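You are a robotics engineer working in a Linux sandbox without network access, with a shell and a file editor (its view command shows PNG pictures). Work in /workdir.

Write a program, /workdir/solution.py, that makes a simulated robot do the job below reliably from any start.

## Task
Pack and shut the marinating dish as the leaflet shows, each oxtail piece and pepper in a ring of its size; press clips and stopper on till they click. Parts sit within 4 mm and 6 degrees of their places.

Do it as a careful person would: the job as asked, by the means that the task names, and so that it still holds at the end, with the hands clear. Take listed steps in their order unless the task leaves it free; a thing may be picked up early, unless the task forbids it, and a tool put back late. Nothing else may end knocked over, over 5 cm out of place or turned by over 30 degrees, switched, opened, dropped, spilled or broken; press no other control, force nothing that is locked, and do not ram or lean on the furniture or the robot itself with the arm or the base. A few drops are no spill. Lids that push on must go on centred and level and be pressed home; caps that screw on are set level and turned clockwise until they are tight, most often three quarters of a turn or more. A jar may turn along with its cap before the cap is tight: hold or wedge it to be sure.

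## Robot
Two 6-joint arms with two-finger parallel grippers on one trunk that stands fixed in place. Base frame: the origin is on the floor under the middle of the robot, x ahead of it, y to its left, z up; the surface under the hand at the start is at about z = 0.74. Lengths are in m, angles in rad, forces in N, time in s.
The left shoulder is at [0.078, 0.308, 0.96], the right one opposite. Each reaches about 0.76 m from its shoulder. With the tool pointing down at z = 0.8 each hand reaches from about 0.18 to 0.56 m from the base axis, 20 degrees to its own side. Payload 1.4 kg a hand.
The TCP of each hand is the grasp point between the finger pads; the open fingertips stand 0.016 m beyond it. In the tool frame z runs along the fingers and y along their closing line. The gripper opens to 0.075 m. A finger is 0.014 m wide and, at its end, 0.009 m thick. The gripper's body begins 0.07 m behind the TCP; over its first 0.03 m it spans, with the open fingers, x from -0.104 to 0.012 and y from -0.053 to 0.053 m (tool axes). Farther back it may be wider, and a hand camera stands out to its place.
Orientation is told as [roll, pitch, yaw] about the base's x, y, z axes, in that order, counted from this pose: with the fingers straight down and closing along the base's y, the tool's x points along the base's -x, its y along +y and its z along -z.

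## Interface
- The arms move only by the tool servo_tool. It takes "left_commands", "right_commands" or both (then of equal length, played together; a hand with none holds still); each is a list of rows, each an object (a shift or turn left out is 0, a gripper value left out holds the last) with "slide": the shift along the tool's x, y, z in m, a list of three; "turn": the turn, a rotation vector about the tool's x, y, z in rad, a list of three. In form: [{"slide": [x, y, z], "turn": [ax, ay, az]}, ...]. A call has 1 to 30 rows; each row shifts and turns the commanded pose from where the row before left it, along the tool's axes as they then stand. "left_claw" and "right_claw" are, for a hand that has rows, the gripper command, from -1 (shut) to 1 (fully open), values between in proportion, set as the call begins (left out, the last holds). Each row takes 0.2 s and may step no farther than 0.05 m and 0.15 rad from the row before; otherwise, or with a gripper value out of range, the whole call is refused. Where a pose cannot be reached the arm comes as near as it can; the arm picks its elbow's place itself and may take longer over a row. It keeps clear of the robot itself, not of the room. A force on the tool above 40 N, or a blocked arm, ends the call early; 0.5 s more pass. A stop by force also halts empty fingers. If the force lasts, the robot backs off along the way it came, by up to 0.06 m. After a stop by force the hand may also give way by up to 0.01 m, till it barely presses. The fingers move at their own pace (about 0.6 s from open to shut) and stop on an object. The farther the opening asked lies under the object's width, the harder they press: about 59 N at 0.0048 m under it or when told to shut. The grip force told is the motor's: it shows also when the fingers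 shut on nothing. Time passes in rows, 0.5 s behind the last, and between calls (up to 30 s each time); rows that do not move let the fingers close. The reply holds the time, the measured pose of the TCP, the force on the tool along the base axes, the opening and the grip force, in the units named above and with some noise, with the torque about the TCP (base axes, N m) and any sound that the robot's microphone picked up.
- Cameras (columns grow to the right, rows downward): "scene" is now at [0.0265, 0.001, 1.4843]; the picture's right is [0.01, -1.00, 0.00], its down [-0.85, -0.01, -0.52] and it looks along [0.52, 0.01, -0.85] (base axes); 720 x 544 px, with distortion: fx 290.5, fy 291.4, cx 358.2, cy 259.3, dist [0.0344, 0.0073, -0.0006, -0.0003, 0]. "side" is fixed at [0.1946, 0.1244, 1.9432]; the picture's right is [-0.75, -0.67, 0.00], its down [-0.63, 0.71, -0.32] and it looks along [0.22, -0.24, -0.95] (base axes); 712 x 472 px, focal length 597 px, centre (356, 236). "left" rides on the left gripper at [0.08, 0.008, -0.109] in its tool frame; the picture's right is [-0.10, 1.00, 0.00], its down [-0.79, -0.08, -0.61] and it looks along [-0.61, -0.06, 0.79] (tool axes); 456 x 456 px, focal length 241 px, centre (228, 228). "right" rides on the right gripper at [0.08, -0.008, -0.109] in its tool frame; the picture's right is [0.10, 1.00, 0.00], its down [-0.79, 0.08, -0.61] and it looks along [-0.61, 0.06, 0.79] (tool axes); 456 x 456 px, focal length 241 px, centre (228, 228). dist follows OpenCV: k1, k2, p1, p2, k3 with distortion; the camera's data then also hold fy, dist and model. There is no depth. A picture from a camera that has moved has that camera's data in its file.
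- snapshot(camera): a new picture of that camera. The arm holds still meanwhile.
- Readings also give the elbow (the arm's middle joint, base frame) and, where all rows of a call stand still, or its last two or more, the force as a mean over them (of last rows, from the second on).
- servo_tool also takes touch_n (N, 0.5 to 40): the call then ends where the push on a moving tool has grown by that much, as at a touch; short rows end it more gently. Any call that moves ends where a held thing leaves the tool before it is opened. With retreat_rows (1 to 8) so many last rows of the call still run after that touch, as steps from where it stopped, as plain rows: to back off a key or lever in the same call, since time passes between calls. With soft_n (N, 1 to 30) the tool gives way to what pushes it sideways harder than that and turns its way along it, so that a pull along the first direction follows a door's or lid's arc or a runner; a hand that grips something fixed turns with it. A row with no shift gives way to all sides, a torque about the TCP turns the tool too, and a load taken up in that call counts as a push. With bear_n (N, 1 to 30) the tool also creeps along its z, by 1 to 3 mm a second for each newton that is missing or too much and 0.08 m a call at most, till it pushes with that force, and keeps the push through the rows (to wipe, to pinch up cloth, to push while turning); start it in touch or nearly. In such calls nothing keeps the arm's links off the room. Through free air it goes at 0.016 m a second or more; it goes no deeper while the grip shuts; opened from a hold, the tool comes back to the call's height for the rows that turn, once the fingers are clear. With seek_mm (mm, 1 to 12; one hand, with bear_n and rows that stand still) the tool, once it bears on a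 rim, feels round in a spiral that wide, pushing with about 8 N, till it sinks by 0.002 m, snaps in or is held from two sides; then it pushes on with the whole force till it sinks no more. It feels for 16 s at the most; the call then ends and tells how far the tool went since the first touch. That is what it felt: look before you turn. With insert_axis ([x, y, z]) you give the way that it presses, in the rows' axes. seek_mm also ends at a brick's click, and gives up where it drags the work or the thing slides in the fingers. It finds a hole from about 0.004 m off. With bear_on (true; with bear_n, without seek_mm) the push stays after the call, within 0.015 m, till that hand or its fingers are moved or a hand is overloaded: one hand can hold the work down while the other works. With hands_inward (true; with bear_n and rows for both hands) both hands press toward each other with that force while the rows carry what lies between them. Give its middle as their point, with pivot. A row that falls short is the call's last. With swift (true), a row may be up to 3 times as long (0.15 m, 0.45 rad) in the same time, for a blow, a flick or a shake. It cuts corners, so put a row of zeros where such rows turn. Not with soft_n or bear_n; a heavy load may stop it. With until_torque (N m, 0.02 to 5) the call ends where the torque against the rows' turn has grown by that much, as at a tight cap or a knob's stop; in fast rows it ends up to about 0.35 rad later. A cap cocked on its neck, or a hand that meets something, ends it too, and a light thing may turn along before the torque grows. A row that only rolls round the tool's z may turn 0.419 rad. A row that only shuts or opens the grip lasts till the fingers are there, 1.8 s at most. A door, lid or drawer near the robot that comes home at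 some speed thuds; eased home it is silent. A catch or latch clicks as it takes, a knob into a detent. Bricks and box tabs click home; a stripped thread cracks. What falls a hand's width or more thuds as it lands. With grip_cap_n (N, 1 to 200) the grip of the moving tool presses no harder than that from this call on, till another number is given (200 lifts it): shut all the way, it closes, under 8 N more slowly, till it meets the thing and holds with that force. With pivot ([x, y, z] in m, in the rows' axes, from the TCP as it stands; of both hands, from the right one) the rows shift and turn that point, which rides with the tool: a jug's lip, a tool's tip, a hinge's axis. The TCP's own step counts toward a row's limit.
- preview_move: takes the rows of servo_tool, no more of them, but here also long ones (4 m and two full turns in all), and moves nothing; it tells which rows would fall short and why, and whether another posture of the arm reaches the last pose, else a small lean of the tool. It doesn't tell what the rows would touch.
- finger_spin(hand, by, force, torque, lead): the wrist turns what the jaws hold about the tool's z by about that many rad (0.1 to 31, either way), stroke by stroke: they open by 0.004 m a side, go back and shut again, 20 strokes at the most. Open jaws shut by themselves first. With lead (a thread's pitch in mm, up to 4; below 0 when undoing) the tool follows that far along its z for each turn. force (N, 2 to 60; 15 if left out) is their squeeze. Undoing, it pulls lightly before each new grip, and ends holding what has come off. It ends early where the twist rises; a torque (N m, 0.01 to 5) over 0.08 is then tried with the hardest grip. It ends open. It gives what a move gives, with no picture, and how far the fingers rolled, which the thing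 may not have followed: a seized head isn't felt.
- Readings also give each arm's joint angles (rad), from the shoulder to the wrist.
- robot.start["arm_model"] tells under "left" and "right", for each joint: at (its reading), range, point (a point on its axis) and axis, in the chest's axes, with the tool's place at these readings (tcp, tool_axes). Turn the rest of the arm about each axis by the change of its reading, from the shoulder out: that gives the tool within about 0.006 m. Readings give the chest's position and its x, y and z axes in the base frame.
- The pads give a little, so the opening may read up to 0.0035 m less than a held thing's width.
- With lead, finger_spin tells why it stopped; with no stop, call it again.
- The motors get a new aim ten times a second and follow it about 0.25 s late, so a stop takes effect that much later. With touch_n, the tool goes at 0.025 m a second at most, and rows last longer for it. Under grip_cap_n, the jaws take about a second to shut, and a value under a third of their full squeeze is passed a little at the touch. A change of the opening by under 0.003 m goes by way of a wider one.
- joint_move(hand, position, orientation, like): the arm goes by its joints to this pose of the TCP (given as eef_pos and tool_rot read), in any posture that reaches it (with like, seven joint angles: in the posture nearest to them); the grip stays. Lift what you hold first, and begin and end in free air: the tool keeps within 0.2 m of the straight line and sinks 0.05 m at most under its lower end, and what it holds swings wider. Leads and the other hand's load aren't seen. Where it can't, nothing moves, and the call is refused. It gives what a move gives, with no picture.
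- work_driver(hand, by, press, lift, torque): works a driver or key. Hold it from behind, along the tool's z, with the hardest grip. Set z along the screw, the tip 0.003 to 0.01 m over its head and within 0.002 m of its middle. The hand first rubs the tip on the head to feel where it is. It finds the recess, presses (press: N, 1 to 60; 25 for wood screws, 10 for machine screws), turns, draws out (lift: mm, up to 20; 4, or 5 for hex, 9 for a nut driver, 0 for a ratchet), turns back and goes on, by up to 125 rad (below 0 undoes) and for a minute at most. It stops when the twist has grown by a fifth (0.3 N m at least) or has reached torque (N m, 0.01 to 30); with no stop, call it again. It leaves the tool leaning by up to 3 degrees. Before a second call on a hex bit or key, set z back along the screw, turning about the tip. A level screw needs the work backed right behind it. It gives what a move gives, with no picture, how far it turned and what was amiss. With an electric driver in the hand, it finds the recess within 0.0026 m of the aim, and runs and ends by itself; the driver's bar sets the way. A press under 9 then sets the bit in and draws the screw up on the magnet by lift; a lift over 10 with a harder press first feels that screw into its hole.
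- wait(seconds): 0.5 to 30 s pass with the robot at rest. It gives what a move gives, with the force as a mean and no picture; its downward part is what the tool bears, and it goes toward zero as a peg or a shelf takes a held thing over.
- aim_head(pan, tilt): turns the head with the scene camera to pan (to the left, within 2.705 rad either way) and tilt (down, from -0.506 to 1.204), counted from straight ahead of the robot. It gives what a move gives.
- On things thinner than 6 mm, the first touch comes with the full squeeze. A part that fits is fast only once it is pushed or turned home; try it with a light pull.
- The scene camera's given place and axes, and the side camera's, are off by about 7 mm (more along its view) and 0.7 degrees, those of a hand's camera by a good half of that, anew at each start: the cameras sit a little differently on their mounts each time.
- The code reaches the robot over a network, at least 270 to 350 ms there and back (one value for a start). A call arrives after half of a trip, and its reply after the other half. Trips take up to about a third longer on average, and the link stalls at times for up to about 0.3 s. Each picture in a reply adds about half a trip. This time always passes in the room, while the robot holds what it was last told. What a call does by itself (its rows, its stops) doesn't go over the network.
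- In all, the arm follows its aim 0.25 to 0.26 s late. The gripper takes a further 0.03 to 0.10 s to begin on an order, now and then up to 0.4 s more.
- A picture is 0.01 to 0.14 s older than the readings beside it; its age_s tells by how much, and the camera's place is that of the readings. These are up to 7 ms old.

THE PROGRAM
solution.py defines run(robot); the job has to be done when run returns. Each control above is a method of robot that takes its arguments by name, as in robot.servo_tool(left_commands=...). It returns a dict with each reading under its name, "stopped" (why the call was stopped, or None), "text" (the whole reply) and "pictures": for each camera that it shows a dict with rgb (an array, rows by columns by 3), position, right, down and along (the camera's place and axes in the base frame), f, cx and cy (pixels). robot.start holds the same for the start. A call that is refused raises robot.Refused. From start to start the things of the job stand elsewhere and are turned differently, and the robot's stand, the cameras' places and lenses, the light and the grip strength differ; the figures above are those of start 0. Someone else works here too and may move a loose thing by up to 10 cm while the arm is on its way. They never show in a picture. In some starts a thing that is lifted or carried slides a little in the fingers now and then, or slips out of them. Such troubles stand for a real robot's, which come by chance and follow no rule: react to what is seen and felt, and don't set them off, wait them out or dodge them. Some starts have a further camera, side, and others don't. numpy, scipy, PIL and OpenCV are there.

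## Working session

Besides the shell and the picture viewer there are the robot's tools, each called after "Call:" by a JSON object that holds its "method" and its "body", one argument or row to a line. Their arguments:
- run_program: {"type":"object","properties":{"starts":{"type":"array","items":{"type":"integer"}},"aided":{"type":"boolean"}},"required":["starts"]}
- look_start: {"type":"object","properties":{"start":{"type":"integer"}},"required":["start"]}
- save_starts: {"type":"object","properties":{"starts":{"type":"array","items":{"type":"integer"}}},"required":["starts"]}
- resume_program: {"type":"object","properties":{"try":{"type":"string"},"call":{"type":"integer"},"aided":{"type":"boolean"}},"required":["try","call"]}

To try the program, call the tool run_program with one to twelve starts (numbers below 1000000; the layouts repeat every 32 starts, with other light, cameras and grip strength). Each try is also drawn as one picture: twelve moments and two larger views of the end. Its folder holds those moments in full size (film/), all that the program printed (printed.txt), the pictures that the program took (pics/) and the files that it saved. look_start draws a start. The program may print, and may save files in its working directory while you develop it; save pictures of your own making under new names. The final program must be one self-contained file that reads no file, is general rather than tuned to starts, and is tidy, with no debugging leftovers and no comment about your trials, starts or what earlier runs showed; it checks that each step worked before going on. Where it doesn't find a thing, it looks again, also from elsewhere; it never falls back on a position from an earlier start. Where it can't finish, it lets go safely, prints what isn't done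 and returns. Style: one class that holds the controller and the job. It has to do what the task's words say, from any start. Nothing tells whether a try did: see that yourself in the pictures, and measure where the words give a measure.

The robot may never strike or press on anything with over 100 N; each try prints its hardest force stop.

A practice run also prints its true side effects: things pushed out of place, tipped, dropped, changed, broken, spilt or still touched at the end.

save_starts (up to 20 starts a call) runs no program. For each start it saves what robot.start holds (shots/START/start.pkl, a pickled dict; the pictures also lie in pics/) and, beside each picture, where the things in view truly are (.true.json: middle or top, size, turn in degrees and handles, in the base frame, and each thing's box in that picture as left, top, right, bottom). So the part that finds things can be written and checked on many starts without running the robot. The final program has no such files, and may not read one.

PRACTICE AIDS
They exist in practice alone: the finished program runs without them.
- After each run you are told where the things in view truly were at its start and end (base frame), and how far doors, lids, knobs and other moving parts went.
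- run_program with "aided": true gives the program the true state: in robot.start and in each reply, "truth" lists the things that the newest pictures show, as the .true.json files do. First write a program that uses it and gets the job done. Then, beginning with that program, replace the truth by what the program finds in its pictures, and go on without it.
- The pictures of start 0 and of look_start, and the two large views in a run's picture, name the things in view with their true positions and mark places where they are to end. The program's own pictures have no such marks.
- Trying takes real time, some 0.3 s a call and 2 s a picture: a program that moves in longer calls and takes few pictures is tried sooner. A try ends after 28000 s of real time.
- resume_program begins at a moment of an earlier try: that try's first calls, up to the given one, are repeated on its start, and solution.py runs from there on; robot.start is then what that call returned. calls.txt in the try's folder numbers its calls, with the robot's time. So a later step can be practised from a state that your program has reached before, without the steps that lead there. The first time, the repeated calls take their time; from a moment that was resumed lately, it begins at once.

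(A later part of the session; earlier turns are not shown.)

```bash
cd /workdir/dev; cat src/d*
```

```text
    # ------------------------------------------------------------ knowing where things are

    def all(self, *kinds):
        return [thing for thing in self.things if thing.kind in kinds]

    def loose(self, *kinds):
        return [thing for thing in self.all(*kinds) if not thing.seat]

    def one(self, kind):
        if not self.all(kind):
            raise Setback("the " + kind.name + " is not to be seen")
        return self.all(kind)[0]

    def update(self, thing, pose):
        """Note a thing's new pose; the dish and all that is in or on it move as one."""
        level = upright(pose[0, 3], pose[1, 3], thing.pose[2, 3], heading(pose))
        if thing.seat or thing.kind is DISH:
            change = level @ np.linalg.inv(upright(*thing.pose[:3, 3], heading(thing.pose)))
            for other in self.things:
                if other.seat or other.kind is DISH:
                    other.pose = change @ other.pose
        else:
            thing.pose = level

    def grounds(self, kind):
        """What a thing of this kind may stand on, highest first: (pose, half length, half width)."""
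        out = [(lid.pose @ shift(z=LID_TOP * MM), 0.125, 0.082) for lid in self.all(LID) if kind not in (LID, RACK, TRAY)]
        for dish in self.all(DISH):
            if kind in (LID, RACK):
                out.append((dish.pose @ shift(z=(RIM - 4) * MM), 0.125, 0.082))
            elif kind is not TRAY:
                out.append((dish.pose @ shift(z=(FLOOR + PLATE) * MM), 0.121, 0.078))
        return out + [(tray.pose @ shift(z=0.004), 0.115, 0.072) for tray in self.all(TRAY) if kind is not TRAY]

    def spot(self, view, kinds):
        """The things of these kinds that the picture shows, best first; those that are known stay as they are."""
        kind, height = kinds[-1], kinds[-1].patch[1] * MM
        dish = self.all(DISH)
        found = []
        for unlike, size, pose in patches(kind, view, TABLE):
            if kinds == OXTAIL:
                unlike = min(unlike, max(0.3, unlike - 0.35))
            pixel = view.pixels(pose[:3, 3] + (0, 0, height))
            if unlike > 0.6 or not -0.8 < pose[1, 3] < 0.58:
                continue
            same = [thing for thing in self.all(*kinds)
                    if np.linalg.norm((view.on_level(pixel, thing.pose[2, 3] + height) - thing.pose[:3, 3])[:2]) < 0.024]
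            for ground, half_x, half_y in self.grounds(kind):
                point = view.on_level(pixel, ground[2, 3] + height) - (0, 0, height)
                if (np.abs(apply(np.linalg.inv(ground), point)[:2]) < (half_x, half_y)).all():
                    pose = upright(*point, heading(pose))
                    break
            far = max(0.0, apart(pose, dish[0].pose) - 0.45) if dish else 0.0
            found.append((0.0, same[0]) if same else (unlike + 3 * far, Thing(kind, pose, size)))
        return [thing for _, thing in sorted(found, key=lambda entry: entry[0]) if not thing.seat]

    def restock(self, view, kinds, everywhere=True):
        """Bring the list of loose things of these kinds up to date; the head's picture shows nearly all of the table."""
        wanted = sum(COUNT[kind] for kind in kinds) - len(self.all(*kinds)) + len(self.loose(*kinds))
        if wanted:
            old, seen = self.loose(*kinds), self.spot(view, kinds)
            kept = list(dict.fromkeys(seen + old if everywhere else old + seen))[:wanted]
            self.things = [thing for thing in self.things if thing not in old] + kept
            for thing in kept:
                if thing not in old and thing.kind in (LID, TRAY):
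                    turns = np.arange(0, 180, 3) if thing.kind is LID else np.arange(-9, 10, 3)
                    guess = search(thing.kind, view, thing.pose, 0.009, turns * DEG, 0.003)
                    thing.pose = fit(thing.kind, view, guess, [0.01, 0.01, 1e-4, 1e-4, 1e-4, 0.1], (3, 2)).pose
            self.rank_oxtail()

    def rank_oxtail(self):
        """Of the pieces whose size no hand has seen from close by, the smallest are taken for the small ones."""
        small = COUNT[SMALL] - sum(not thing.size for thing in self.all(SMALL))
        for rank, thing in enumerate(sorted((t for t in self.all(*OXTAIL) if t.size), key=lambda t: t.size)):
            thing.kind = SMALL if rank < small else LARGE

    def find_dish(self, view):
        clear = view.hidden.copy()
        for thing in self.loose(LID, TRAY):
            if thing.pose[2, 3] < TABLE + 0.03:
                view.hide(apply(thing.pose, thing.hull()))
        known = self.all(DISH)
        if known:
            guess = search(DISH, view, known[0].pose, 0.16, np.arange(-40, 41, 5) * DEG, 0.008)
        else:
            guess = search(DISH, view, upright(0.42, -0.1, TABLE), 0.32, np.arange(0, 180, 7.5) * DEG, 0.012)
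        guess = search(DISH, view, guess, 0.012, np.arange(-6, 7, 2) * DEG, 0.002)
        sight = fit(DISH, view, guess, [0.01, 0.01, 1e-4, 1e-4, 1e-4, 0.1], (3, 2))
        view.hidden = clear
        if sight.support < 0.5:
            return
        if not known:
            self.things.append(Thing(DISH, sight.pose))
        elif apart(sight.pose, known[0].pose) > 0.014 or abs(wrap(heading(sight.pose) - heading(known[0].pose))) > 4 * DEG:
            self.update(known[0], sight.pose)

    def hide_leaflets(self, view):
        for block in self.leaflets:
            face = apply(block.pose, [(-0.05, y, z) for y in (-0.215, 0.215) for z in (-0.15, 0.15)])
            if view.local(face)[:, 2].min() > 0.02:
                view.hide(face)

    def survey(self):
        """Park both arms and see with the head's camera where everything is."""
        for hand in SIDE:
            self.park(hand)
        picture = self.robot.snapshot(camera="scene")["pictures"]["scene"]
        view = View(picture, camera_of(picture))
        self.leaflets = self.leaflets or [Block(shift(*foot) @ turn(1, 31 * DEG) @ shift(0.05, 0, 0.15), np.array([0.05, 0.21, 0.15]))
                                          for foot in leaflet_feet(view)]
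        self.hide_leaflets(view)
        first = not self.all(DISH)
        if not first:
            self.find_dish(view)
        for kind in (TRAY, RACK, LID):
            self.restock(view, (kind,))
        if first:
            self.find_dish(view)
        for kinds in ((PEPPER,), OXTAIL, (CLIP,), (STOPPER,)):
            self.restock(view, kinds)
        if self.things:
            span = np.vstack([apply(thing.pose, thing.hull()) for thing in self.things])[:, 1]
            self.flanks = [Block(shift(0.6, y, TABLE), np.array([0.42, 0.3, 0.11]))
                           for y in (max(span.max(), 0.3) + 0.42, min(span.min(), -0.5) - 0.42)]
        return view

    def scan(self, kinds):
        """Go over the table with the hands' cameras till all things of these kinds are found."""
        def missing():
            return len(self.all(*kinds)) < sum(COUNT[kind] for kind in kinds)

        if missing():
            self.survey()
        for x, y in ((x, y) for x in (0.19, 0.4, 0.6) for y in (-0.28, -0.08, -0.48, 0.12, 0.32)):
            hand = "right" if y < 0 else "left"
            if missing() and self.arms[hand].calibrated:
                self.park(OTHER[hand])
                try:
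                    view = self.go_and_look(hand, box(x / MM, y / MM, 60, 110, TABLE / MM, TABLE / MM))
                except Setback:
                    continue
                self.hide_leaflets(view)
                self.restock(view, kinds, everywhere=False)

    def in_dish(self, pose):
        return any((np.abs(between(dish.pose, pose)[:2]) < (0.125, 0.082)).all() for dish in self.all(DISH))

    def guise(self, thing, alone=False):
        """How the thing looks now: behind glass the rack is known by its rings, and it is seen as one with the dish."""
        parts = [(thing, thing.kind.layers)]
        for rack in self.all(RACK):
            if rack.seat and thing.kind in (RACK, DISH) and not alone:
                parts = [(rack, [RING_WALLS]), (self.one(DISH), DISH.layers)]
            elif thing is rack and self.in_dish(rack.pose) and rack.pose[2, 3] < TABLE + 0.04:
                parts = [(rack, [RING_WALLS])]
        layers, holes = [], None
        for part, shown in parts:
            place = np.linalg.solve(thing.pose, part.pose)
            layers += [(colour, least, [apply(place, solid) for solid in solids]) for colour, least, solids in shown]
            holes = holes if part.kind.holes is None else apply(place, part.kind.holes)
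        return replace(thing.kind, layers=layers, holes=holes)

    def unobstructed(self, view, thing):
        """The picture without the pixels where other things are in front of this one."""
        view = copy.copy(view)
        view.hidden = view.hidden.copy()
        for other in self.things:
            held = any(arm.holds is other for arm in self.arms.values())
            upon = thing.kind in FLAT and other.seat and other.kind not in FLAT and other.pose[2, 3] > thing.pose[2, 3] - 0.01
            if other is not thing and other.kind is not LID and (held or upon):
                view.hide(apply(other.pose, other.hull()))
        return view

    def locate(self, view, thing, span=0.024, free=False):
        """The thing's pose in a hand's picture, or None if it is not about where it should be."""
        kind, looks, view = thing.kind, self.guise(thing), self.unobstructed(view, thing)
        if kind in FLAT:
            spread = [0.01, 0.01, 0.012, 0.1, 0.1, 0.1] if free else [0.01, 0.01, 0.002, 0.01, 0.01, 0.1]
        else:
            spread = [0.01, 0.01, 0.001, 0.005, 0.005, 0.3 if kind.swing else 1e-4]
        yaws = np.linspace(-kind.swing, kind.swing, 7 if kind.swing else 1)
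        guesses = [search(looks, view, thing.pose, span, YAWS if kind in OXTAIL else yaws, 0.003)]
        if kind in OXTAIL:
            guesses = [search(looks, view, guesses[0] @ turn(2, yaw), 0.008, yaws[1::2], 0.002) for yaw in YAWS[::2]]
        sights = [fit(looks, view, guess, spread, (6, 5, 3, 2, 2) if kind in FLAT else (5, 3, 2)) for guess in guesses]
        sight = max(sights, key=lambda s: s.contrast + 0.02 * (not thing.size) * math.cos(heading(s.pose) - heading(thing.pose)))
        blur = np.sqrt(np.diag(np.linalg.inv(sight.weight + np.diag(np.power(spread, -2.0))))[:2]).max()
        least_seen, most_blur = (0.12, 0.003) if kind in FLAT else (0.5, 0.002)
        return sight.pose if sight.support > 0.45 and sight.seen > least_seen and blur < most_blur else None

    def look_closely(self, view, thing, span=0.024):
        """Bring a loose thing's pose up to date from a hand's picture, and tell the size of oxtail by its curry."""
        for _, size, pose in patches(LARGE, view, thing.pose[2, 3]) if thing.size and thing.kind in OXTAIL else ():
            whole = view.shows(view.pixels(apply(pose, lathe((size / 2 / MM + 5, 32))))).all()
            if thing.size and whole and size > 0.025 and apart(pose, thing.pose) < 0.028:
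                thing.kind, thing.pose, thing.size = LARGE if size > 0.041 else SMALL, pose, 0.0
                self.rank_oxtail()
        pose = self.locate(view, thing, span)
        if pose is not None:
            self.update(thing, pose)
        return pose
```

```bash
cd /workdir/dev; head -250 src/e*
```

```text
    # ------------------------------------------------------------ planning a carry

    def rise(self, pose):
        """How far a thing must be lifted from this pose before it can be moved sideways."""
        return max(HOVER, TABLE + RIM * MM + 0.02 - pose[2, 3]) if self.in_dish(pose) else HOVER

    def options(self, thing, pose, makeshifts=False):
        """For each hand and grip, the cost of each turn (rows) and tilt (columns) of the hand at that pose."""
        tables = {}
        for hand in SIDE:
            for grip in (grip for grip in thing.kind.grips if makeshifts or not grip.plain):
                poses = pose @ grip.tool(YAWS[:, None], TILTS[None])
                cost = self.strain(hand, poses) + self.strain(hand, shift(z=self.rise(pose)) @ poses, 0.6)
                cost = (cost + grip.cost) / 2 + (TILTS / (25 * DEG)) ** 2
                for failed in (pose for who, pose in self.shunned if who == hand):
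                    near = np.linalg.norm(poses[..., :2, 3] - failed[:2, 3], axis=-1) < 0.04
                    cost += 2.5 * near * np.exp(((poses[..., :3, :3] * failed[:3, :3]).sum((-1, -2)) - 3) / 0.1)
                cost[~np.isin(ANY, grip.turns if grip.plain else ANY)] = np.inf
                reached = np.isfinite(cost)
                if reached.any():
                    room = self.room(hand, poses[reached], (grip.width + grip.spare) * MM, [thing], enough=0.02) - MM
                    cost[reached] += np.where(room < 0, np.inf, 4 * np.exp(-np.abs(room) / 0.004))
                    tables[hand, grip] = cost
        return tables

    def carries(self, thing, site, taking, leaving, turns=(0,)):
        """The cheapest carry for each turn of the thing at its source (rows) and on the site (columns)."""
        best = np.full((len(turns), 24), Carry(np.inf))
        for hand, grip in (key for key in taking if (key[0], key[1].plain or key[1]) in leaving):
            facing = np.array(grip.turns)
            source = taking[hand, grip][(facing + np.array(turns)[:, None]) % 24]
            goal = leaving[hand, grip.plain or grip][(facing + np.arange(24)[:, None]) % 24]
            cost = (source[:, None] + goal[None]).reshape(len(turns), 24, -1)
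            for row, col in np.argwhere(np.isfinite(cost.min(-1))):
                i, j = divmod(cost[row, col].argmin(), len(TILTS))
                if cost[row, col].min() < best[row, col].cost:
                    best[row, col] = Carry(cost[row, col].min(), thing, site, hand, grip, YAWS[facing[i]], TILTS[j], YAWS[col])
        return best

    def direct(self, thing, seat, taking):
        """The cheapest single carry to this seat; a thing that is nearly on it keeps its heading."""
        turns = list(thing.kind.turns)
        if self.nearly_on(thing, seat):
            turns = [min(turns, key=lambda k: abs(wrap(heading(seat.pose()) + YAWS[k] - heading(thing.pose))))]
        carries = self.carries(thing, seat, taking, self.options(thing, seat.pose()))
        return min(carries[0, turns], key=lambda carry: carry.cost)

    @staticmethod
    def nearly_on(thing, seat):
        return seat.final and apart(thing.pose, seat.pose()) < 0.015

    def resting_places(self, view, thing, takers, leavers):
        """Free places between the hands, each with the turns in which the thing fits there."""
        rim = thing.hull() * (1, 1, 0)
        rim = rim * (1 + 0.012 / np.linalg.norm(rim, axis=1, keepdims=True))
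        cells = np.rint((rim @ SPINS[:, :3, :3].transpose(0, 2, 1))[..., 1::-1] / CELL).astype(int)
        places = []
        for colour, height in (("wood", TABLE), ("white", TABLE + 0.004)):
            free = view.chart(colour, height)
            if colour == "wood":
                own = view.on_level(view.pixels(apply(thing.pose, thing.hull() * 1.1)), height)[:, :2] - CHART[0, 0, :2]
                cv2.fillConvexPoly(free, cv2.convexHull(np.rint(own / CELL).astype(np.int32)), 1)
            else:
                free &= np.any([Block(tray.pose, np.array([0.108, 0.065, 1])).distance(CHART) < 0 for tray in self.all(TRAY)], 0)
            room = cv2.distanceTransform(cv2.medianBlur(free, 3), cv2.DIST_L2, 3) * CELL
            for row, col in np.argwhere(room[::8, ::8] > np.abs(rim[:, 1]).max() * 0.9) * 8:
                covered = np.clip(cells + (row, col), 0, np.array(room.shape) - 1)
                fits = (room[covered[..., 0], covered[..., 1]] > 0).all(1)
                if fits.any():
                    places.append((Site(None, shift(*CHART[row, col, :2], height)), fits, 2 * math.exp(-room[row, col] / 0.03)))
        if thing.kind is RACK:
            crosswise = np.abs(np.sin(YAWS)) > 0.85
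            places += [(Site(self.one(DISH), shift(x, 0, RIM * MM)), crosswise, 0.5) for x in (-0.03, 0.0, 0.03)]

        def effort(place):
            reach = {hand: np.linalg.norm(place[0].pose()[:2, 3] - SHOULDER[hand][:2]) for hand in SIDE}
            return place[2] + sum(min(((reach[hand] - 0.36) / 0.17) ** 2 for hand in hands) for hands in (takers, leavers))

        chosen = []
        for place in sorted(places, key=effort):
            if len(chosen) < 12 and all(place[0].host or apart(place[0].pose(), c[0].pose()) > 0.03 for c in chosen):
                chosen.append(place)
        return chosen

    def relay(self, view, thing, seat):
        """The first of two carries that bring the thing to its seat, with the cost of both."""
        taking, leaving = self.options(thing, thing.pose, True), self.options(thing, seat.pose())
        takers, leavers = ({hand for (hand, _), cost in tables.items() if np.isfinite(cost).any()} for tables in (taking, leaving))
        best = Carry(np.inf)
        for site, fits, _ in self.resting_places(view, thing, takers, leavers) if takers and leavers else []:
            there = self.options(thing, site.pose())
            second = self.carries(thing, seat, there, leaving, ANY)
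            for k, first in enumerate(self.carries(thing, site, taking, there)[0]):
                cost = first.cost + min(carry.cost for carry in second[k, list(thing.kind.turns)])
                if fits[k] and cost < best.cost:
                    best = replace(first, cost=cost)
        return best

    def slide_for(self, thing, seats):
        """The short slide of the dish, by the rack's tab or the lid's knob, that best frees a thing caught beside it."""
        dish, best = self.one(DISH), Carry(np.inf)
        handle = next((top for top in self.all(LID) + self.all(RACK) if top.seat), None)
        if handle is None or min(block.distance(thing.pose[:3, 3]) for block in dish.blocks()) > 0.12:
            return best
        start, taking = dish.pose, self.options(handle, handle.pose)
        rim = np.vstack([np.linspace(box(*bulk[:6]), np.roll(box(*bulk[:6]), 2, 0), 12).reshape(-1, 3) for bulk in DISH.bulk])
        rim = rim * (1, 1, 0) + (0, 0, 0.012)
        others = self.leaflets + [block for other in self.things if not other.seat and other is not dish for block in other.blocks()]
        for x, y, yaw in SLIDES:
            end = start @ np.linalg.inv(self.slid) @ upright(x, y, 0, yaw)
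            way = np.array([start @ step(between(start, end) * share) for share in (0, 0.33, 0.67, 1)])
            room = clearance(spread_over(way, rim), others, 0.012)
            if room[1:].min() < min(0.008, room[0]) or end[0, 3] < start[0, 3] - 0.005 or apart(start, end) < 0.012:
                continue
            self.update(dish, end)
            drag = self.carries(handle, handle.seat, taking, self.options(handle, handle.pose))[0, 0]
            freed = min(cost.min() for cost in [np.array([np.inf]), *self.options(thing, thing.pose, True).values()])
            placing = sum(min(cost.min() for cost in [np.array([40.0]), *self.options(thing, seat.pose()).values()]) for seat in seats)
            cost = drag.cost / 2 + freed + placing / len(seats) / 2 + abs(yaw) / (8 * DEG) + apart(start, end) / 0.04
            if cost < best.cost:
                spin = math.pi * round(wrap(heading(handle.pose) - heading(end)) / math.pi)
                best = replace(drag, cost=cost, spin=spin, slide=end)
            self.update(dish, start)
        return best

    def plan(self, things, seats):
        """The next carry: of a fair match of things to seats the hardest first, and by way of a resting place if need be."""
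        direct = np.empty((len(things), len(seats)), object)
        for i, thing in enumerate(things):
            taking = self.options(thing, thing.pose)
            for j, seat in enumerate(seats):
                direct[i, j] = self.direct(thing, seat, taking)
                if self.nearly_on(thing, seat) and np.isfinite(direct[i, j].cost):
                    return direct[i, j]
        costs = np.array([[min(carry.cost, 30.0) for carry in row] for row in direct])
        pairs = sorted(zip(*linear_sum_assignment(costs)), key=lambda pair: (costs[pair] > EASY, -costs[pair]))
        view = self.survey() if costs[pairs[0]] > EASY else None
        for i, j in pairs:
            best = direct[i, j]
            if best.cost > EASY:
                relay = self.relay(view, things[i], seats[j])
                best = relay if relay.cost + 0.5 < best.cost else best
            if np.isfinite(best.cost):
                return best
        best = min((self.slide_for(thing, seats) for thing in things), key=lambda carry: carry.cost)
        if not np.isfinite(best.cost):
            raise Setback("no hand can bring the " + things[0].kind.name + " to its place")
        return best

    # ------------------------------------------------------------ taking and putting

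    def above(self, hand, pose, gap, least, without=()):
        """The lowest pose straight over this one that is in reach and well clear of everything."""
        poses = np.array([shift(z=least + extra) @ pose for extra in (0, 0.012, 0.024, 0.036)])
        poses = poses[:max(1, np.isfinite(self.strain(hand, poses, 0.5)).sum())]
        return poses[np.minimum(self.room(hand, poses, gap, without), 0.018).argmax()]

    def opening(self, carry, goal):
        """The opening that leaves most room on both sides of the fingers, and the room outside them."""
        width = carry.grip.width + carry.grip.spare
        gaps = np.minimum((width + np.array([8, 4, 0])) * MM, WIDEST)
        room = np.array([self.room(carry.hand, goal[None], gap, [carry.thing])[0] for gap in gaps])
        best = np.minimum(room, (gaps - (width - 8) * MM) / 2).argmax()
        return gaps[best], room[best]

    def grasp(self, carry):
        """Close the fingers on the thing; False if a close look shows it so changed that a new plan is needed."""
        hand, thing, arm = carry.hand, carry.thing, self.arms[carry.hand]
        kind, before = thing.kind, thing.pose
        gap, _ = self.opening(carry, before @ carry.grasp())
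        self.travel(hand, self.above(hand, before @ carry.grasp(), gap, self.rise(before), [thing]), gap)
        view = self.look(hand)
        pose = self.look_closely(view, thing)
        if pose is None:
            raise Setback("the " + kind.name + " is not where it was seen", thing)
        for other in self.things:
            if other is not thing and not other.seat and not thing.seat and not self.in_dish(pose):
                if min(block.distance(pose[:3, 3]) for block in other.blocks()) < 0.07:
                    self.look_closely(view, other, 0.018)
        turned = wrap(heading(pose) - heading(before))
        if kind is SMALL or kind is LARGE and (carry.grip.turns == ANY or abs(wrap(turned, math.pi)) < 15 * DEG):
            carry.facing, carry.spin, turned = carry.facing - turned, carry.spin + turned, 0.0
        goal = shift(z=pose[2, 3] - thing.pose[2, 3]) @ thing.pose @ carry.grasp()
        gap, room = self.opening(carry, goal)
        if (thing.kind is not kind or apart(pose, before) > 0.014 or abs(turned) > 12 * DEG
                or not np.isfinite(self.strain(hand, goal, 0.4)) or room < 0):
            return False
        if self.lower(hand, goal, (0.036, 0.013, 0), gap=gap)[2] > 0.006:
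            raise Setback("the hand does not get down to the " + kind.name)
        self.drive(hand, [], 3, gap=0, grip_cap_n=kind.force)
        if not 0.65 * carry.grip.width < self.gap(hand) / MM < carry.grip.width + 6:
            raise Setback("the fingers have not got the " + kind.name)
        arm.holds, arm.held_gap, arm.came_from = thing, self.gap(hand), self.tool(hand)
        arm.in_hand = np.linalg.solve(self.tool(hand), goal @ np.linalg.inv(carry.grasp(shut=True)))
        arm.in_hand[1, 3] = 0.0
        return True

    def lift(self, hand, height):
        if not self.straight(hand, shift(z=height) @ self.tool(hand)):
            raise Setback("the " + hand + " hand does not come up")

    def check_hold(self, hand, view):
        """See how the held thing lies in the fingers now."""
        arm = self.arms[hand]
        thing, kind = arm.holds, arm.holds.kind
        if self.gap(hand) < arm.held_gap - 0.008:
            raise Setback("the " + kind.name + " has slipped out")
        thing.pose = view.tool @ arm.in_hand
        along = np.kron(np.eye(2), thing.pose[:3, :3].T @ view.tool[:3, :3])
        tips = 0.05 if kind in (RACK, LID, CLIP) else 0.005
        across, twist = (0.0025, 0.15) if kind in OXTAIL else (0.0012, tips / 2)
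        spread = along @ np.diag([0.004, across, 0.002, tips / 3, tips, 0])
        spread = spread @ spread.T + np.diag([0, 0, 0, 1e-8, 1e-8, twist ** 2])
        looks, view = self.guise(thing), self.unobstructed(view, thing)
        start = search(looks, view, thing.pose, 0.008, np.arange(-2, 3) * twist, 0.002)
        sight = fit(looks, view, thing.pose, spread, (6, 5, 3, 2, 2), start)
        if sight.support > 0.4:
            arm.in_hand, thing.pose = np.linalg.solve(view.tool, sight.pose), sight.pose

    def take_aim(self, carry, span=0.024, peek=False):
        """Look at the held thing and at its host; return the tool's pose that has the thing on its site."""
        hand, host, arm = carry.hand, carry.site.host, self.arms[carry.hand]
        view = self.look(hand)
        self.check_hold(hand, view)
        site = carry.site.pose()
        if host:
            if peek:
                view = self.peek(hand, view, host)
            pose = self.locate(view, host, span)
            if pose is None:
                raise Setback("the " + host.kind.name + " is not where it was seen")
            self.update(host, pose)
            site = pose @ carry.site.offset
        if carry.thing.kind.turns == ANY:
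            return shift(*(site - view.tool @ arm.in_hand)[:3, 3]) @ view.tool
        return site @ turn(2, carry.spin) @ np.linalg.inv(arm.in_hand)

    def peek(self, hand, view, host):
        """Step aside, so that the held thing does not hide its host from the camera."""
        arm = self.arms[hand]
        view.hide(apply(arm.holds.pose, arm.holds.hull()))
        marks = np.array([(x, y, RIM) for x, y in fourfold(125, 82) + fourfold(153, 38) + fourfold(60, 82)]) * MM
        steps = np.array([(r * math.cos(a), r * math.sin(a), 0.01) for r in (0.07, 0.11) for a in YAWS[::2]])
        poses = np.array([shift(*s) @ view.tool for s in steps])
        shown = view.shows(view.pixels(apply(host.pose, marks) - steps[:, None])).sum(1)
        cost = self.strain(hand, poses, 0.6) - shown + 10 * np.linalg.norm(steps, axis=1)
        cost[self.room(hand, poses, self.gap(hand), [arm.holds], apply(arm.in_hand, arm.holds.hull())) < 0.012] = np.inf
        if np.isfinite(cost.min()) and not self.straight(hand, poses[cost.argmin()]):
            raise Setback("the " + hand + " hand was stopped on its way")
        view = self.look(hand)
```

```bash
cd /workdir/dev; tail -n +251 src/e*; cat wrap.py dv.py sv.py ed.py
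```

```text
        self.check_hold(hand, view)
        return view

    def press(self, hand, force, seek=None):
        """Press straight down, feeling round for the way in if asked, then take the push off again."""
        down = {"insert_axis": (-self.tool(hand)[2, :3]).tolist()}
        self.drive(hand, [], 6, bear_n=force, **down, **({"seek_mm": seek} if seek else {}))
        self.drive(hand, [], 6, bear_n=2, **down)
        self.arms[hand].aim = self.reading(hand)

    def release(self, hand):
        arm = self.arms[hand]
        thing, arm.holds = arm.holds, None
        thing.pose = self.tool(hand) @ arm.in_hand
        self.drive(hand, [], 3, gap=arm.held_gap + 0.011)
        self.straight(hand, shift(z=self.rise(thing.pose)) @ self.tool(hand), keep_lag=False)

    def bring(self, carry):
        """Lift the thing and carry it to over its site; return the tool's pose that has it on the site."""
        hand, site, arm = carry.hand, carry.site.pose(), self.arms[carry.hand]
        self.lift(hand, self.rise(carry.thing.pose) + 0.005)
        self.travel(hand, shift(z=self.rise(site) + 0.004) @ site @ turn(2, carry.spin) @ np.linalg.inv(arm.in_hand))
        goal = self.take_aim(carry, peek=carry.thing.kind in FLAT)
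        if carry.thing.kind in FLAT:
            self.straight(hand, shift(z=self.rise(site)) @ goal)
        return goal

    def drag(self, carry):
        """Slide the dish by the held thing, then draw back till the hand no longer pulls at it."""
        hand, dish = carry.hand, self.one(DISH)
        start, change = self.tool(hand), carry.slide @ np.linalg.inv(dish.pose)
        self.slid = self.slid @ np.linalg.solve(dish.pose, carry.slide)
        for _ in range(2):
            if not self.straight(hand, change @ start, 0.005):
                raise Setback("the dish does not slide")
        self.update(dish, self.tool(hand) @ np.linalg.inv(start) @ dish.pose)
        self.arms[hand].aim = self.reading(hand)
        carry.thing.seat = None

    def settle(self, carry):
        """Set a thing that hangs just over its seat down in the middle of it."""
        for _ in range(3):
            goal = self.take_aim(carry, 0.009)
            if self.lower(carry.hand, goal, (0.011, -0.003))[2] < 0.0075:
                return
            self.straight(carry.hand, shift(z=0.016) @ goal)
        raise Setback("the " + carry.thing.kind.name + " does not go down")

    def put(self, carry):
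        hand, site, kind = carry.hand, carry.site, carry.thing.kind
        if carry.slide is not None:
            self.drag(carry)
            if kind is RACK:
                self.lift(hand, 0.01)
                self.settle(carry)
        elif kind in FOOD + (RACK,) and self.nearly_on(carry.thing, site):
            self.lift(hand, 0.015)
            self.settle(carry)
        elif not site.final:
            self.lower(hand, self.bring(carry), (0.015, -0.003))
        elif kind in FOOD:
            self.lower(hand, self.bring(carry), (site.depth + 0.005, 0.015))
            self.settle(carry)
        elif kind in FLAT:
            goal = self.bring(carry)
            if self.lower(hand, goal, (site.depth + 0.016, site.depth + 0.005, site.depth - 0.012))[2] > 0.006 or kind is LID:
                self.press(hand, 15 if kind is LID else 5, 5)
            if kind is RACK:
                self.lower(hand, goal, (0.014,))
                self.settle(carry)
        else:
            self.click(carry, self.bring(carry))
        self.release(hand)

    def click(self, carry, goal):
        """Lead a clip or the stopper in by sight, and press till it clicks."""
        hand, depth = carry.hand, carry.site.depth
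        for _ in range(4):
            self.heard = ""
            for _ in range(3):
                self.lower(hand, goal, (depth + 0.016, depth + 0.006))
                goal = self.take_aim(carry, 0.009)
                if apart(goal, self.tool(hand)) < 0.0012:
                    break
            self.lower(hand, goal, (depth - 0.005,))
            self.press(hand, 25, 4)
            if "snap" in self.heard or "click" in self.heard:
                return
            self.straight(hand, shift(z=depth + 0.025) @ goal)
        raise Setback("the " + carry.thing.kind.name + " does not click")

    # ------------------------------------------------------------ checking

    def host_in_view(self, hand, host, view=None):
        """A picture of the host and its pose in it; if the given picture will not do, others are taken."""
        views = []
        while len(views) < 3:
            view = view or self.go_and_look(hand, apply(self.one(DISH).pose, box(0, 0, 140, 82, 45, 45)), views)
            pose = self.locate(view, host)
            if pose is not None:
                self.update(host, pose)
                return view, pose
            views, view = views + [view], None
        raise Setback("the " + host.kind.name + " is not where it was seen")

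    def measure(self, view, host_pose, thing, site):
        """How far the thing is from its site in this picture, as a step in the site's axes; None if it is not seen."""
        known, place = thing.pose, host_pose @ site.offset
        thing.pose = place @ turn(2, heading(known) - heading(site.pose()))
        pose = self.locate(view, thing, 0.015, free=True)
        thing.pose = known if pose is None else site.pose() @ np.linalg.solve(place, pose)
        if pose is not None:
            spin = min(YAWS[list(thing.kind.turns)], key=lambda yaw: abs(wrap(heading(place) + yaw - heading(pose))))
            return between(place @ turn(2, spin), pose)

    @staticmethod
    def sits(kind, miss, leeway):
        off, tilt = np.linalg.norm(miss[:2]), np.linalg.norm(miss[3:5])
        if kind in (CLIP, STOPPER):
            return True
        if kind in FOOD:
            return off < leeway
        return off < leeway and tilt < 1.4 * DEG and miss[2] < 0.0035 and abs(miss[5]) < 3 * DEG

    def confirm(self, carry):
        """Look where the thing has come to rest; it counts as done only if that is its seat."""
        hand, thing, site = carry.hand, carry.thing, carry.site
        thing.pose = site.pose() @ turn(2, heading(thing.pose) - heading(site.pose()))
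        if site.final:
            view, host_pose = self.host_in_view(hand, site.host, None if thing.kind in FLAT else self.look(hand))
            thing.pose = site.pose() @ turn(2, heading(thing.pose) - heading(site.pose()))
            miss = self.measure(view, host_pose, thing, site)
            if miss is None:
                raise Setback("the " + thing.kind.name + " is not where it was put", thing)
            thing.seat = site if self.sits(thing.kind, miss, min(2.4 + 0.4 * thing.tries, 3.6) * MM) else None
            thing.tries += 1

    def inspect(self, kinds):
        """Look whether these things are all still on their seats; those that are not count as loose again."""
        things = self.all(*kinds)
        host = things[0].seat.host
        hand = min(SIDE, key=lambda hand: np.linalg.norm(host.pose[:3, 3] - SHOULDER[hand]))
        self.park(OTHER[hand])
        view, host_pose = self.host_in_view(hand, host)
        for thing in things:
            miss = self.measure(view, host_pose, thing, thing.seat)
            if miss is None or not self.sits(thing.kind, miss, 3.2 * MM):
                close, close_pose = self.host_in_view(hand, host, self.go_and_look(hand, apply(thing.pose, thing.hull())))
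                miss = self.measure(close, close_pose, thing, thing.seat)
                if miss is None or not self.sits(thing.kind, miss, 3.4 * MM):
                    thing.seat = None
        return all(thing.seat for thing in things)

    # ------------------------------------------------------------ the job

    def let_go(self):
        """Free both hands: what is still held goes back to where it came from."""
        for hand, arm in self.arms.items():
            if arm.holds and self.gap(hand) < arm.held_gap - 0.008:
                self.things.remove(arm.holds)
                arm.holds = None
            if arm.holds and apart(self.tool(hand), arm.came_from) > 0.02 and not arm.holds.seat:
                self.straight(hand, shift(z=max(0.0, min(0.07, 0.87 - self.tool(hand)[2, 3]))) @ self.tool(hand))
                self.travel(hand, shift(z=self.rise(arm.came_from @ arm.in_hand)) @ arm.came_from)
            if arm.holds:
                if not arm.holds.seat:
                    self.lower(hand, arm.came_from, (0.015, -0.002))
                self.release(hand)
            elif self.tool(hand)[2, 3] < 0.85:
                self.drive(hand, [], 3, gap=self.gap(hand) + 0.008)
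                self.straight(hand, shift(z=min(0.07, 0.87 - self.tool(hand)[2, 3])) @ self.tool(hand))

    def to_do(self):
        """The leaflet's steps that are not done, each with its empty seats."""
        filled = [thing.seat.offset for thing in self.things if thing.seat]
        steps = [(kind, host, [offset for offset in offsets if not any(offset is f for f in filled)], depth)
                 for kind, host, offsets, depth in STEPS]
        return [entry for entry in steps if entry[2]]

    def advance(self):
        """Make the next move of the job; False once all is done."""
        if not self.to_do():
            return not self.inspect((CLIP, STOPPER))
        kind, host, offsets, depth = self.to_do()[0]
        if kind is LID and not self.food_checked:
            self.food_checked = self.inspect(FOOD)
            return True
        self.scan(OXTAIL if kind in OXTAIL else (kind,))
        if not self.loose(kind):
            raise Setback("a " + kind.name + " is not to be seen")
        for hand, arm in self.arms.items():
            if not arm.calibrated and (hand == "left" or kind is not RACK):
                self.calibrate(hand)
        carry = self.plan(self.loose(kind), [Site(self.one(host), offset, depth, True) for offset in offsets])
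        if not self.arms[carry.hand].calibrated:
            self.calibrate(carry.hand)
            return True
        self.park(OTHER[carry.hand])
        if self.grasp(carry):
            self.put(carry)
            self.confirm(carry)
        return True

    def attempt(self, *moves):
        """The result of the last of these moves, or None if one of them meets with a setback."""
        try:
            return [move() for move in moves][-1]
        except (Setback, self.robot.Refused) as setback:
            print("Setback:", setback.args[0])
            self.shunned += [(hand, self.tool(hand)) for hand, arm in self.arms.items() if not arm.parked]
            self.things = [thing for thing in self.things if thing.seat or thing not in setback.args[1:]]
            return None

    def run(self):
        self.call("aim_head", pan=-0.12, tilt=1.0)
        busy, idle, most = None, 0, 0
        while busy is not False and idle < PATIENCE:
            busy = self.attempt(self.advance) if busy else self.attempt(self.let_go, self.survey, self.advance)
            seated = sum(thing.seat is not None for thing in self.things)
            idle, most = 0 if seated > most else idle + 1, max(most, seated)
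        self.attempt(self.let_go)
        for hand in SIDE:
            self.attempt(lambda: self.park(hand))
        missing = ", ".join(f"{len(offsets)} x {kind.name}" for kind, _, offsets, _ in self.to_do())
        print("The dish is packed and shut." if busy is False else "Not done: " + (missing or "the last check"))


def run(robot):
    DishPacker(robot).run()
import pickle as _pk, time as _tm
np.set_printoptions(precision=3,suppress=True,linewidth=170)
KINDS={'clip':CLIP,'dish':DISH,'rack':RACK,'lid':LID,'pepper':PEPPER,'small':SMALL,'large':LARGE,'stopper':STOPPER}
def kindof(t): return next((v for k,v in KINDS.items() if k in t['name']),None)
def tpose(t): return upright(*t['centre'][:2],t['foot_top_z'][0],t['yaw']*DEG)
def mmdeg(x): return np.r_[x[:3]/MM,x[3:6]/DEG].round(1)
class Logged:
    def __init__(s,robot):
        s.r=robot;s.start=robot.start;s.Refused=robot.Refused;s.log=[('start',{},dict(robot.start))];s.truth=robot.start.get('truth');s.notes=[]
    def __getattr__(s,name):
        def f(**kw):
            r=getattr(s.r,name)(**kw);s.log.append((name,kw,dict(r)))
            if r.get('truth') and r.get('pictures'): s.truth=r['truth']
            return r
        return f
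    def save(s): _pk.dump(s.log,open('log.pkl','wb'))
from sol import *
import pickle,glob,json,time,sys
np.set_printoptions(precision=3,suppress=True,linewidth=170)
KINDS={'clip':CLIP,'dish':DISH,'rack':RACK,'lid':LID,'pepper':PEPPER,'small':SMALL,'large':LARGE,'stopper':STOPPER}
def kindof(t): return next((v for k,v in KINDS.items() if k in t['name']),None)
def tpose(t): return upright(*t['centre'][:2],t['foot_top_z'][0],t['yaw']*DEG)
def rundir(run): return (glob.glob(f'/workdir/runs/{run}') or sorted(glob.glob(f'/workdir/runs/{run}*')))[0]
def load(run,n='log'):
    L=pickle.load(open(rundir(run)+f'/{n}.pkl','rb'))
    if n=='log':
        for _,_,x in L:
            for p in x.get('pictures',{}).values():
                if p['rgb'].ndim<3: p['rgb']=cv2.imdecode(p['rgb'],1)
    return L
def save(im,n='m'): cv2.imwrite(f'/workdir/dev/img/{n}.png',np.ascontiguousarray(im[...,::-1]))
def T4(c): T=shift(*c[0]);T[:3,:3]=c[1];return T
def mmdeg(x): return np.r_[x[:3]/MM,x[3:6]/DEG].round(1)
def draw(view,items,sc=2,crop=None,label=''):
    im=cv2.resize(view.rgb,None,fx=sc,fy=sc,interpolation=cv2.INTER_CUBIC)
    h=cv2.resize(view.hidden,None,fx=sc,fy=sc,interpolation=cv2.INTER_NEAREST)>0
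    im[h]=(im[h]*0.7+np.array([0,0,50])).astype(np.uint8)
    for n,(kind,pose) in enumerate(items):
        for _,_,S in kind.layers:
            for p in outline(S,pose,view,3/sc*1.5)[1]:
                if abs(p).max()<2000: cv2.circle(im,tuple(((p+.5)*sc-.5).round().astype(int).tolist()),0 if sc<3 else 1,[(0,255,0),(255,255,0),(255,0,255)][n%3],-1)
    if crop is not None:
        c,r=crop;c=np.clip(np.array(c),r,np.array(view.rgb.shape[1::-1])-r).astype(int);im=im[(c[1]-r)*sc:(c[1]+r)*sc,(c[0]-r)*sc:(c[0]+r)*sc].copy()
    cv2.putText(im,str(label),(2,12),0,0.42,(0,0,0),3);cv2.putText(im,str(label),(2,12),0,0.42,(255,255,0));return im
def grid(ims,n):
    h=max(i.shape[0] for i in ims);w=max(i.shape[1] for i in ims);M=np.zeros((h*((len(ims)+n-1)//n),w*n,3),np.uint8)
    for k,i in enumerate(ims): M[k//n*h:k//n*h+i.shape[0],k%n*w:k%n*w+i.shape[1]]=i
    return M
def views(run,L=None):
    L=L or load(run);V={}
    for k,(n,kw,r) in enumerate(L):
        if 'camera_pose' in kw:
            v=View(r['pictures'][kw['camera']],kw['camera_pose']);v.hidden=np.unpackbits(kw['hidden']).reshape(456,456);v.tag=kw.get('tag');v.items=[(next(K for K in (*KINDS.values(),TRAY) if K.name==a),b) for a,b in kw.get('items',[])];v.truth=r.get('truth');v.tool=kw['tool'];v.k=k;v.hand=kw['camera'];V[k]=v
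    return V
def shape_fit(model,g,sig,obs,sched=(6,4,3,2,2),psig=(.01,.01,1e-4,1e-4,1e-4,.1)):
    # obs: list of [pose, views]; model(g)->layers
    g=np.array(g,float);g0=g.copy();n=len(g)
    for reach in sched:
        M=[]
        for oi,(pose,vs) in enumerate(obs):
            for v in vs:
                for li,(col,least,S) in enumerate(model(g)):
                    X,uv,nr=outline(S,pose,v,3)
                    if not len(X): continue
                    ok=v.shows(uv)&v.shows(uv+3*nr)&v.shows(uv-3*nr)
                    if ok.sum()<5: continue
                    X,uv,nr=X[ok],uv[ok],nr[ok];off,fall=edges(v.colour(col),uv,nr,reach);k=fall>least
                    W=np.vstack(S);D=[]
                    # express each point by its two hull corners
                    A=np.vstack([(i+o,j+o) for s,o in zip(S,np.cumsum([0]+[len(s) for s in S])) if v.local(apply(pose,s))[:,2].min()>.01 for h in [cv2.convexHull(v.pixels(apply(pose,s)).astype(np.float32),returnPoints=False)[:,0]] for i,j in zip(h,np.roll(h,-1))])
                    d=W[A[:,1]]-W[A[:,0]];t=np.clip(((X[:,None]-W[A[:,0]])*d).sum(-1)/((d*d).sum(-1)+1e-12),0,1);e=np.linalg.norm(W[A[:,0]]+d*t[...,None]-X[:,None],axis=-1).argmin(1)
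                    M.append((oi,li,v,A[e][k],t[np.arange(len(X)),e][k,None],(uv+nr*off[:,None])[k],nr[k]))
        def res(z):
            W=[np.vstack(S) for _,_,S in model(z[:n])];P=[o[0]@step(z[n+6*i:n+6*i+6]*MM) for i,o in enumerate(obs)]
            return np.concatenate([(z[:n]-g0)/sig,z[n:]*MM/np.tile(psig,len(obs))]+[((v.pixels(apply(P[oi],W[li][A[:,0]]*(1-t)+W[li][A[:,1]]*t))-uv)*nr).sum(1) for oi,li,v,A,t,uv,nr in M])
        r=least_squares(res,np.r_[g,np.zeros(6*len(obs))],loss='cauchy',f_scale=max(reach/4,.6),max_nfev=10);g=r.x[:n]
        for i,o in enumerate(obs): o[0]=o[0]@step(r.x[n+6*i:n+6*i+6]*MM)
    print('g',g.round(1),'med',np.median(abs(r.fun)).round(2),len(r.fun));return g
# sv.py RUN:k,k RUN:k ... : show logged hand pictures with what was fitted
from dv import *
ims=[]
for a in sys.argv[1:]:
    run,ks=a.split(':');L=load(run);V=views(run,L)
    for k in map(int,ks.split(',')):
        k=max(i for i in range(k+1) if L[i][2].get('pictures'))
        ims.append(draw(V[k],V[k].items,2,label=f'{run[-2:]}:{k}')[:580] if k in V else cv2.resize(list(L[k][2]['pictures'].values())[0]['rgb'][110:400,130:586],None,fx=2,fy=2,interpolation=cv2.INTER_CUBIC))
    del L,V
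save(grid(ims,min(len(ims),2)))
def edit(p,pairs):
    p=p if p.startswith('/') else '/workdir/dev/'+({'a':'src/a_geom.py','b':'src/b_vision.py','c':'src/c_robot.py','d':'src/d_survey.py','e':'src/e_job.py'}.get(p,p))
    s=open(p).read()
    for a,b in pairs:
        assert s.count(a)==1,(p,s.count(a),a);s=s.replace(a,b)
    open(p,'w').write(s)
```

```bash
cd /workdir/runs; ls | tail -8; awk '$1>=136' 020_start11/notes.txt | cut -c1-190 | head -70
```

```text
018_start21
019_start11
019_start20
019_start9
020_start11
020_start16
020_start19
020_start21
137 345s   press (15, 5) {} went [-1.1 1.1 -2.2] F[-3.0 -3.1 2.7] lag[0.0 0.0 0.0]
141 352s    locate dish  sup 0.62 c0.42 seen 0.99 h29 moved [-0.8 -1.1 0.7 0.9 0.1 -0.1] err[10.3 9.4 0.7 0.4]
141 352s    locate lid  sup 0.70 c0.71 seen 0.99 h0 moved [-0.0 1.4 -1.3 0.9 0.5 -4.5] err[12.4 8.6 -1.6 0.2]
141 352s   sits lid True [-0.1 1.4 -1.3 0.9 0.6 -0.2]
141 352s  CONFIRM lid True TRUE[-1.0 0.0 1.0 0.0] tilt 0
141 352s PLAN clip [584.0 -186.1 740.0] right seat [405.2 46.1 788.7] cost 4.4 w37 face 270 tilt 23 spin 180   cpu 2.0
143 358s    locate clip  sup 0.84 c0.52 seen 0.99 h0 moved [-3.6 2.8 -0.3 0.0 0.0 2.8] err[13.6 8.7 -0.3 0.3]
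143 358s    locate clip  sup 0.71 c0.44 seen 0.99 h0 moved [-1.8 3.1 -0.9 -0.0 0.0 -3.9] err[12.8 8.3 -0.9 1.4]
143 358s    locate clip NONE sup 0.63 c0.44 seen 0.45 h0 moved [2.0 0.2 -0.2 0.0 -0.0 2.1] err[11.7 9.6 -0.2 0.0]
143 358s    locate stopper  sup 0.96 c0.96 seen 0.99 h0 moved [4.3 1.5 -0.4 -0.0 0.0 0.0] err[12.2 9.4 -0.4 2.6]
146 365s   lower [36.0 13.0 0.0] miss [0.8 -0.2 1.2] F[-0.8 0.4 0.1] lag[0.1 0.6 8.6]
147 366s  take True gap 35.9
150 374s    hold sup 0.70 c0.34 seen 0.60 h0 gap 35.9 moved [0.5 -0.4 -1.2 5.5 0.1 -0.3] err[9.2 11.0 -1.3 -1.3]
150 374s    locate lid  sup 0.59 c0.59 seen 0.41 h0 moved [-1.3 -2.1 0.4 -1.0 -0.1 -0.2] err[9.5 9.8 -1.8 -0.0]
150 374s   aim: tool off [-22.0 -3.7 -32.8 1.1 5.4 0.9] world [4.0 3.3 39.3] TRUE[-6.0 -0.5 39.0 0.0] tilt 1
152 378s   lower [32.0 22.0] miss [0.6 0.7 2.7] F[0.6 1.4 0.5] lag[-0.7 -2.7 11.0]
153 378s    hold sup 0.79 c0.42 seen 0.60 h0 gap 35.9 moved [-0.0 -0.9 -0.6 2.0 0.2 -0.4] err[9.4 13.5 -0.8 -1.4]
153 378s    locate lid  sup 0.59 c0.56 seen 0.88 h0 moved [0.5 0.3 0.6 -1.0 0.1 -0.1] err[9.8 9.3 -1.7 -0.1]
153 378s   aim: tool off [-15.1 0.2 -18.7 0.4 2.0 0.2] world [0.0 3.2 23.8] TRUE[-2.0 0.5 24.0 1.0] tilt 6
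155 382s   lower [32.0 22.0] miss [-0.0 -0.1 4.4] F[-1.6 -0.5 0.4] lag[0.6 -0.5 9.5]
156 382s    hold sup 0.77 c0.44 seen 0.61 h0 gap 35.9 moved [-0.0 -0.4 -0.2 0.4 0.2 -0.6] err[9.6 14.5 -0.4 -1.9]
156 382s    locate lid  sup 0.54 c0.54 seen 0.88 h0 moved [0.7 -3.1 0.5 -0.7 0.1 -1.3] err[6.7 8.6 -1.8 -1.4]
156 382s   aim: tool off [-15.6 0.1 -21.1 -0.2 0.4 -0.5] world [0.2 2.2 26.1] TRUE[-2.0 3.5 26.0 1.0] tilt 8
158 386s   lower [32.0 22.0] miss [0.6 -1.0 1.4] F[0.9 0.0 -1.0] lag[-1.0 -0.3 12.7]
159 386s    hold sup 0.74 c0.44 seen 0.61 h0 gap 35.9 moved [0.0 -0.3 -0.2 0.5 0.1 -0.5] err[8.8 15.4 -1.1 -1.9]
159 386s    locate lid  sup 0.50 c0.52 seen 0.87 h0 moved [-1.2 1.5 0.3 -0.7 -0.1 0.6] err[8.2 9.7 -1.9 -0.8]
159 386s   aim: tool off [-10.8 -0.0 -21.3 0.6 -0.1 1.0] world [0.3 -2.1 23.8] TRUE[-3.0 6.5 24.0 0.0] tilt 9
160 388s   lower [11.0] miss [1.9 0.4 5.8] F[0.1 0.7 0.5] lag[-2.2 -0.8 7.2]
162 408s   press (25, 4) {} went [0.4 -0.5 -3.0] F[-2.1 -0.3 6.8] lag[0.0 0.0 0.0]
165 414s   lower [32.0 22.0] miss [-2.5 -0.3 1.8] F[0.6 0.1 -0.1] lag[18.1 24.2 38.5]
166 414s    hold sup 0.74 c0.45 seen 0.61 h0 gap 35.9 moved [-0.0 -0.1 0.0 -0.0 0.1 -0.6] err[8.8 15.3 -1.0 -3.0]
166 414s    locate lid  sup 0.75 c0.71 seen 0.87 h0 moved [1.8 -0.8 0.7 -1.1 0.1 1.0] err[8.4 9.9 -1.6 0.3]
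166 414s   aim: tool off [-13.3 -0.0 -19.2 0.5 0.1 1.1] world [0.4 1.0 23.3] TRUE[-1.0 2.5 24.0 2.0] tilt 9
167 417s   lower [11.0] miss [0.5 1.4 5.8] F[0.3 -0.7 0.4] lag[18.2 23.4 32.8]
169 437s   press (25, 4) {} went [1.0 -3.2 -3.8] F[-0.4 0.4 7.2] lag[0.0 0.0 0.0]
172 443s   lower [32.0 22.0] miss [-3.3 -0.7 0.8] F[1.1 1.2 0.3] lag[18.5 25.1 43.4]
173 443s    hold sup 0.69 c0.45 seen 0.60 h0 gap 35.9 moved [-0.1 -0.2 -0.0 -0.2 0.1 -0.6] err[8.7 15.6 -0.5 -3.0]
173 443s    locate lid  sup 0.76 c0.71 seen 0.36 h0 moved [-0.3 -1.0 -0.5 -0.8 -0.0 -0.5] err[8.5 11.2 -2.8 -0.2]
173 443s   aim: tool off [-12.3 3.6 -20.6 -0.9 -0.1 0.3] world [-3.2 -0.6 24.1] TRUE[2.0 3.5 23.0 3.0] tilt 9
175 447s   lower [32.0 22.0] miss [1.0 1.8 5.5] F[0.7 0.0 -0.3] lag[17.3 23.2 41.6]
176 447s    hold sup 0.71 c0.43 seen 0.61 h0 gap 35.9 moved [-0.0 -0.1 -0.2 0.4 0.2 -0.5] err[9.4 14.8 -1.2 -3.7]
176 447s    locate lid  sup 0.79 c0.71 seen 0.37 h0 moved [0.1 -0.6 -1.1 -0.5 -0.1 -0.4] err[7.9 11.1 -3.4 -0.6]
176 447s   aim: tool off [-17.0 -0.2 -22.5 0.4 0.1 -0.2] world [0.5 2.4 28.1] TRUE[-2.0 0.5 27.0 3.0] tilt 9
178 451s   lower [32.0 22.0] miss [0.1 0.9 5.4] F[0.2 0.6 0.7] lag[18.6 23.3 39.8]
179 451s    hold sup 0.67 c0.44 seen 0.61 h0 gap 35.9 moved [0.0 0.0 -0.0 0.0 -0.0 0.3] err[9.2 14.6 -0.6 -4.0]
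179 451s    locate lid  sup 0.80 c0.71 seen 0.37 h0 moved [-0.2 0.2 -0.9 -0.6 -0.1 0.2] err[8.1 11.4 -3.2 -0.4]
179 451s   aim: tool off [-15.0 -0.1 -22.8 0.4 -0.1 -0.7] world [0.4 0.5 27.2] TRUE[-2.0 1.5 26.0 4.0] tilt 9
180 453s   lower [11.0] miss [0.4 -1.5 3.8] F[-0.5 0.0 0.9] lag[19.2 25.4 35.9]
182 473s   press (25, 4) {} went [0.7 -3.0 -0.3] F[0.4 0.8 6.6] lag[0.0 0.0 0.0]
185 479s   lower [32.0 22.0] miss [-4.4 -3.3 1.1] F[-1.0 0.5 0.2] lag[17.2 24.6 39.9]
186 479s    hold sup 0.72 c0.47 seen 0.61 h0 gap 35.9 moved [-0.0 -0.2 -0.0 0.4 0.2 -0.3] err[8.7 15.3 -0.8 -3.1]
186 479s    locate lid  sup 0.57 c0.54 seen 0.35 h0 moved [2.6 1.0 1.0 -0.6 0.1 0.5] err[9.1 9.7 -1.3 0.1]
186 479s   aim: tool off [-11.0 4.7 -17.7 -0.4 1.5 0.5] world [-4.3 -0.6 20.9] TRUE[3.0 5.5 22.0 3.0] tilt 8
188 483s   lower [32.0 22.0] miss [2.3 0.4 5.9] F[0.6 -0.2 0.2] lag[15.3 23.3 39.2]
189 483s    hold sup 0.68 c0.44 seen 0.61 h0 gap 35.9 moved [-0.0 0.0 -0.1 -0.0 -0.1 0.2] err[9.6 15.4 -0.7 -3.3]
189 483s    locate lid  sup 0.54 c0.56 seen 0.37 h0 moved [-1.1 -0.3 0.0 -0.7 -0.1 -0.2] err[8.9 10.8 -2.2 -0.1]
189 483s   aim: tool off [-15.1 -1.7 -25.1 -0.2 -0.5 -0.8] world [2.3 -0.7 29.2] TRUE[-3.0 3.5 29.0 4.0] tilt 10
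191 487s   lower [32.0 22.0] miss [-0.6 0.7 3.7] F[0.6 0.5 0.7] lag[14.4 24.3 38.6]
192 487s    hold sup 0.68 c0.44 seen 0.61 h0 gap 35.9 moved [0.1 0.0 0.0 -0.2 -0.1 0.2] err[8.6 15.5 -1.0 -2.9]
192 487s    locate lid  sup 0.55 c0.53 seen 0.88 h0 moved [0.6 -0.0 0.7 -0.9 0.0 0.3] err[8.8 10.2 -1.6 0.3]
192 487s   aim: tool off [-14.3 0.2 -20.5 0.3 -0.4 0.0] world [0.2 1.1 24.9] TRUE[-1.0 2.5 26.0 3.0] tilt 10
193 490s   lower [11.0] miss [-0.6 -0.4 3.4] F[1.9 1.3 -1.2] lag[15.3 25.8 35.1]
195 510s   press (25, 4) {} went [1.5 1.2 -18.0] F[-1.3 3.9 7.6] lag[0.0 0.0 0.0]
196 512s SETBACK the clip does not click
200 525s   lower [15.0 -2.0] miss [1.4 -1.5 2.0] F[-1.6 -0.3 0.6] lag[16.6 53.2 7.0]
204 533s survey 17 dish[10.6 9.5 -0.0 0.9] pepp[12.3 11.7 0.0 -72.5] pepp[10.6 12.6 0.0 70.9] larg[6.6 12.9 0.0 165.4] larg[3.8 8.6 -0.0 -9.7] larg[5.8 7.6 -0.0 -6.4] larg[3.7 11.2 -0.0 171.
204 533s PLAN clip [425.0 -271.7 740.0] right seat [405.6 -249.4 785.9] cost 4.4 w37 face 90 tilt -8 spin 180   cpu 1.9
206 542s    locate clip  sup 0.62 c0.38 seen 0.99 h0 moved [2.9 -0.4 -0.1 0.0 -0.0 2.6] err[12.0 8.4 -0.1 0.3]
206 542s    locate dish NONE sup 0.43 c0.44 seen 0.09 h0 moved [-5.9 1.1 2.8 0.4 0.4 -0.1] err[9.6 3.5 2.8 0.8]
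209 550s   lower [36.0 13.0 0.0] miss [-0.9 -0.9 0.7] F[0.2 -0.5 0.5] lag[18.9 49.2 -13.3]
```

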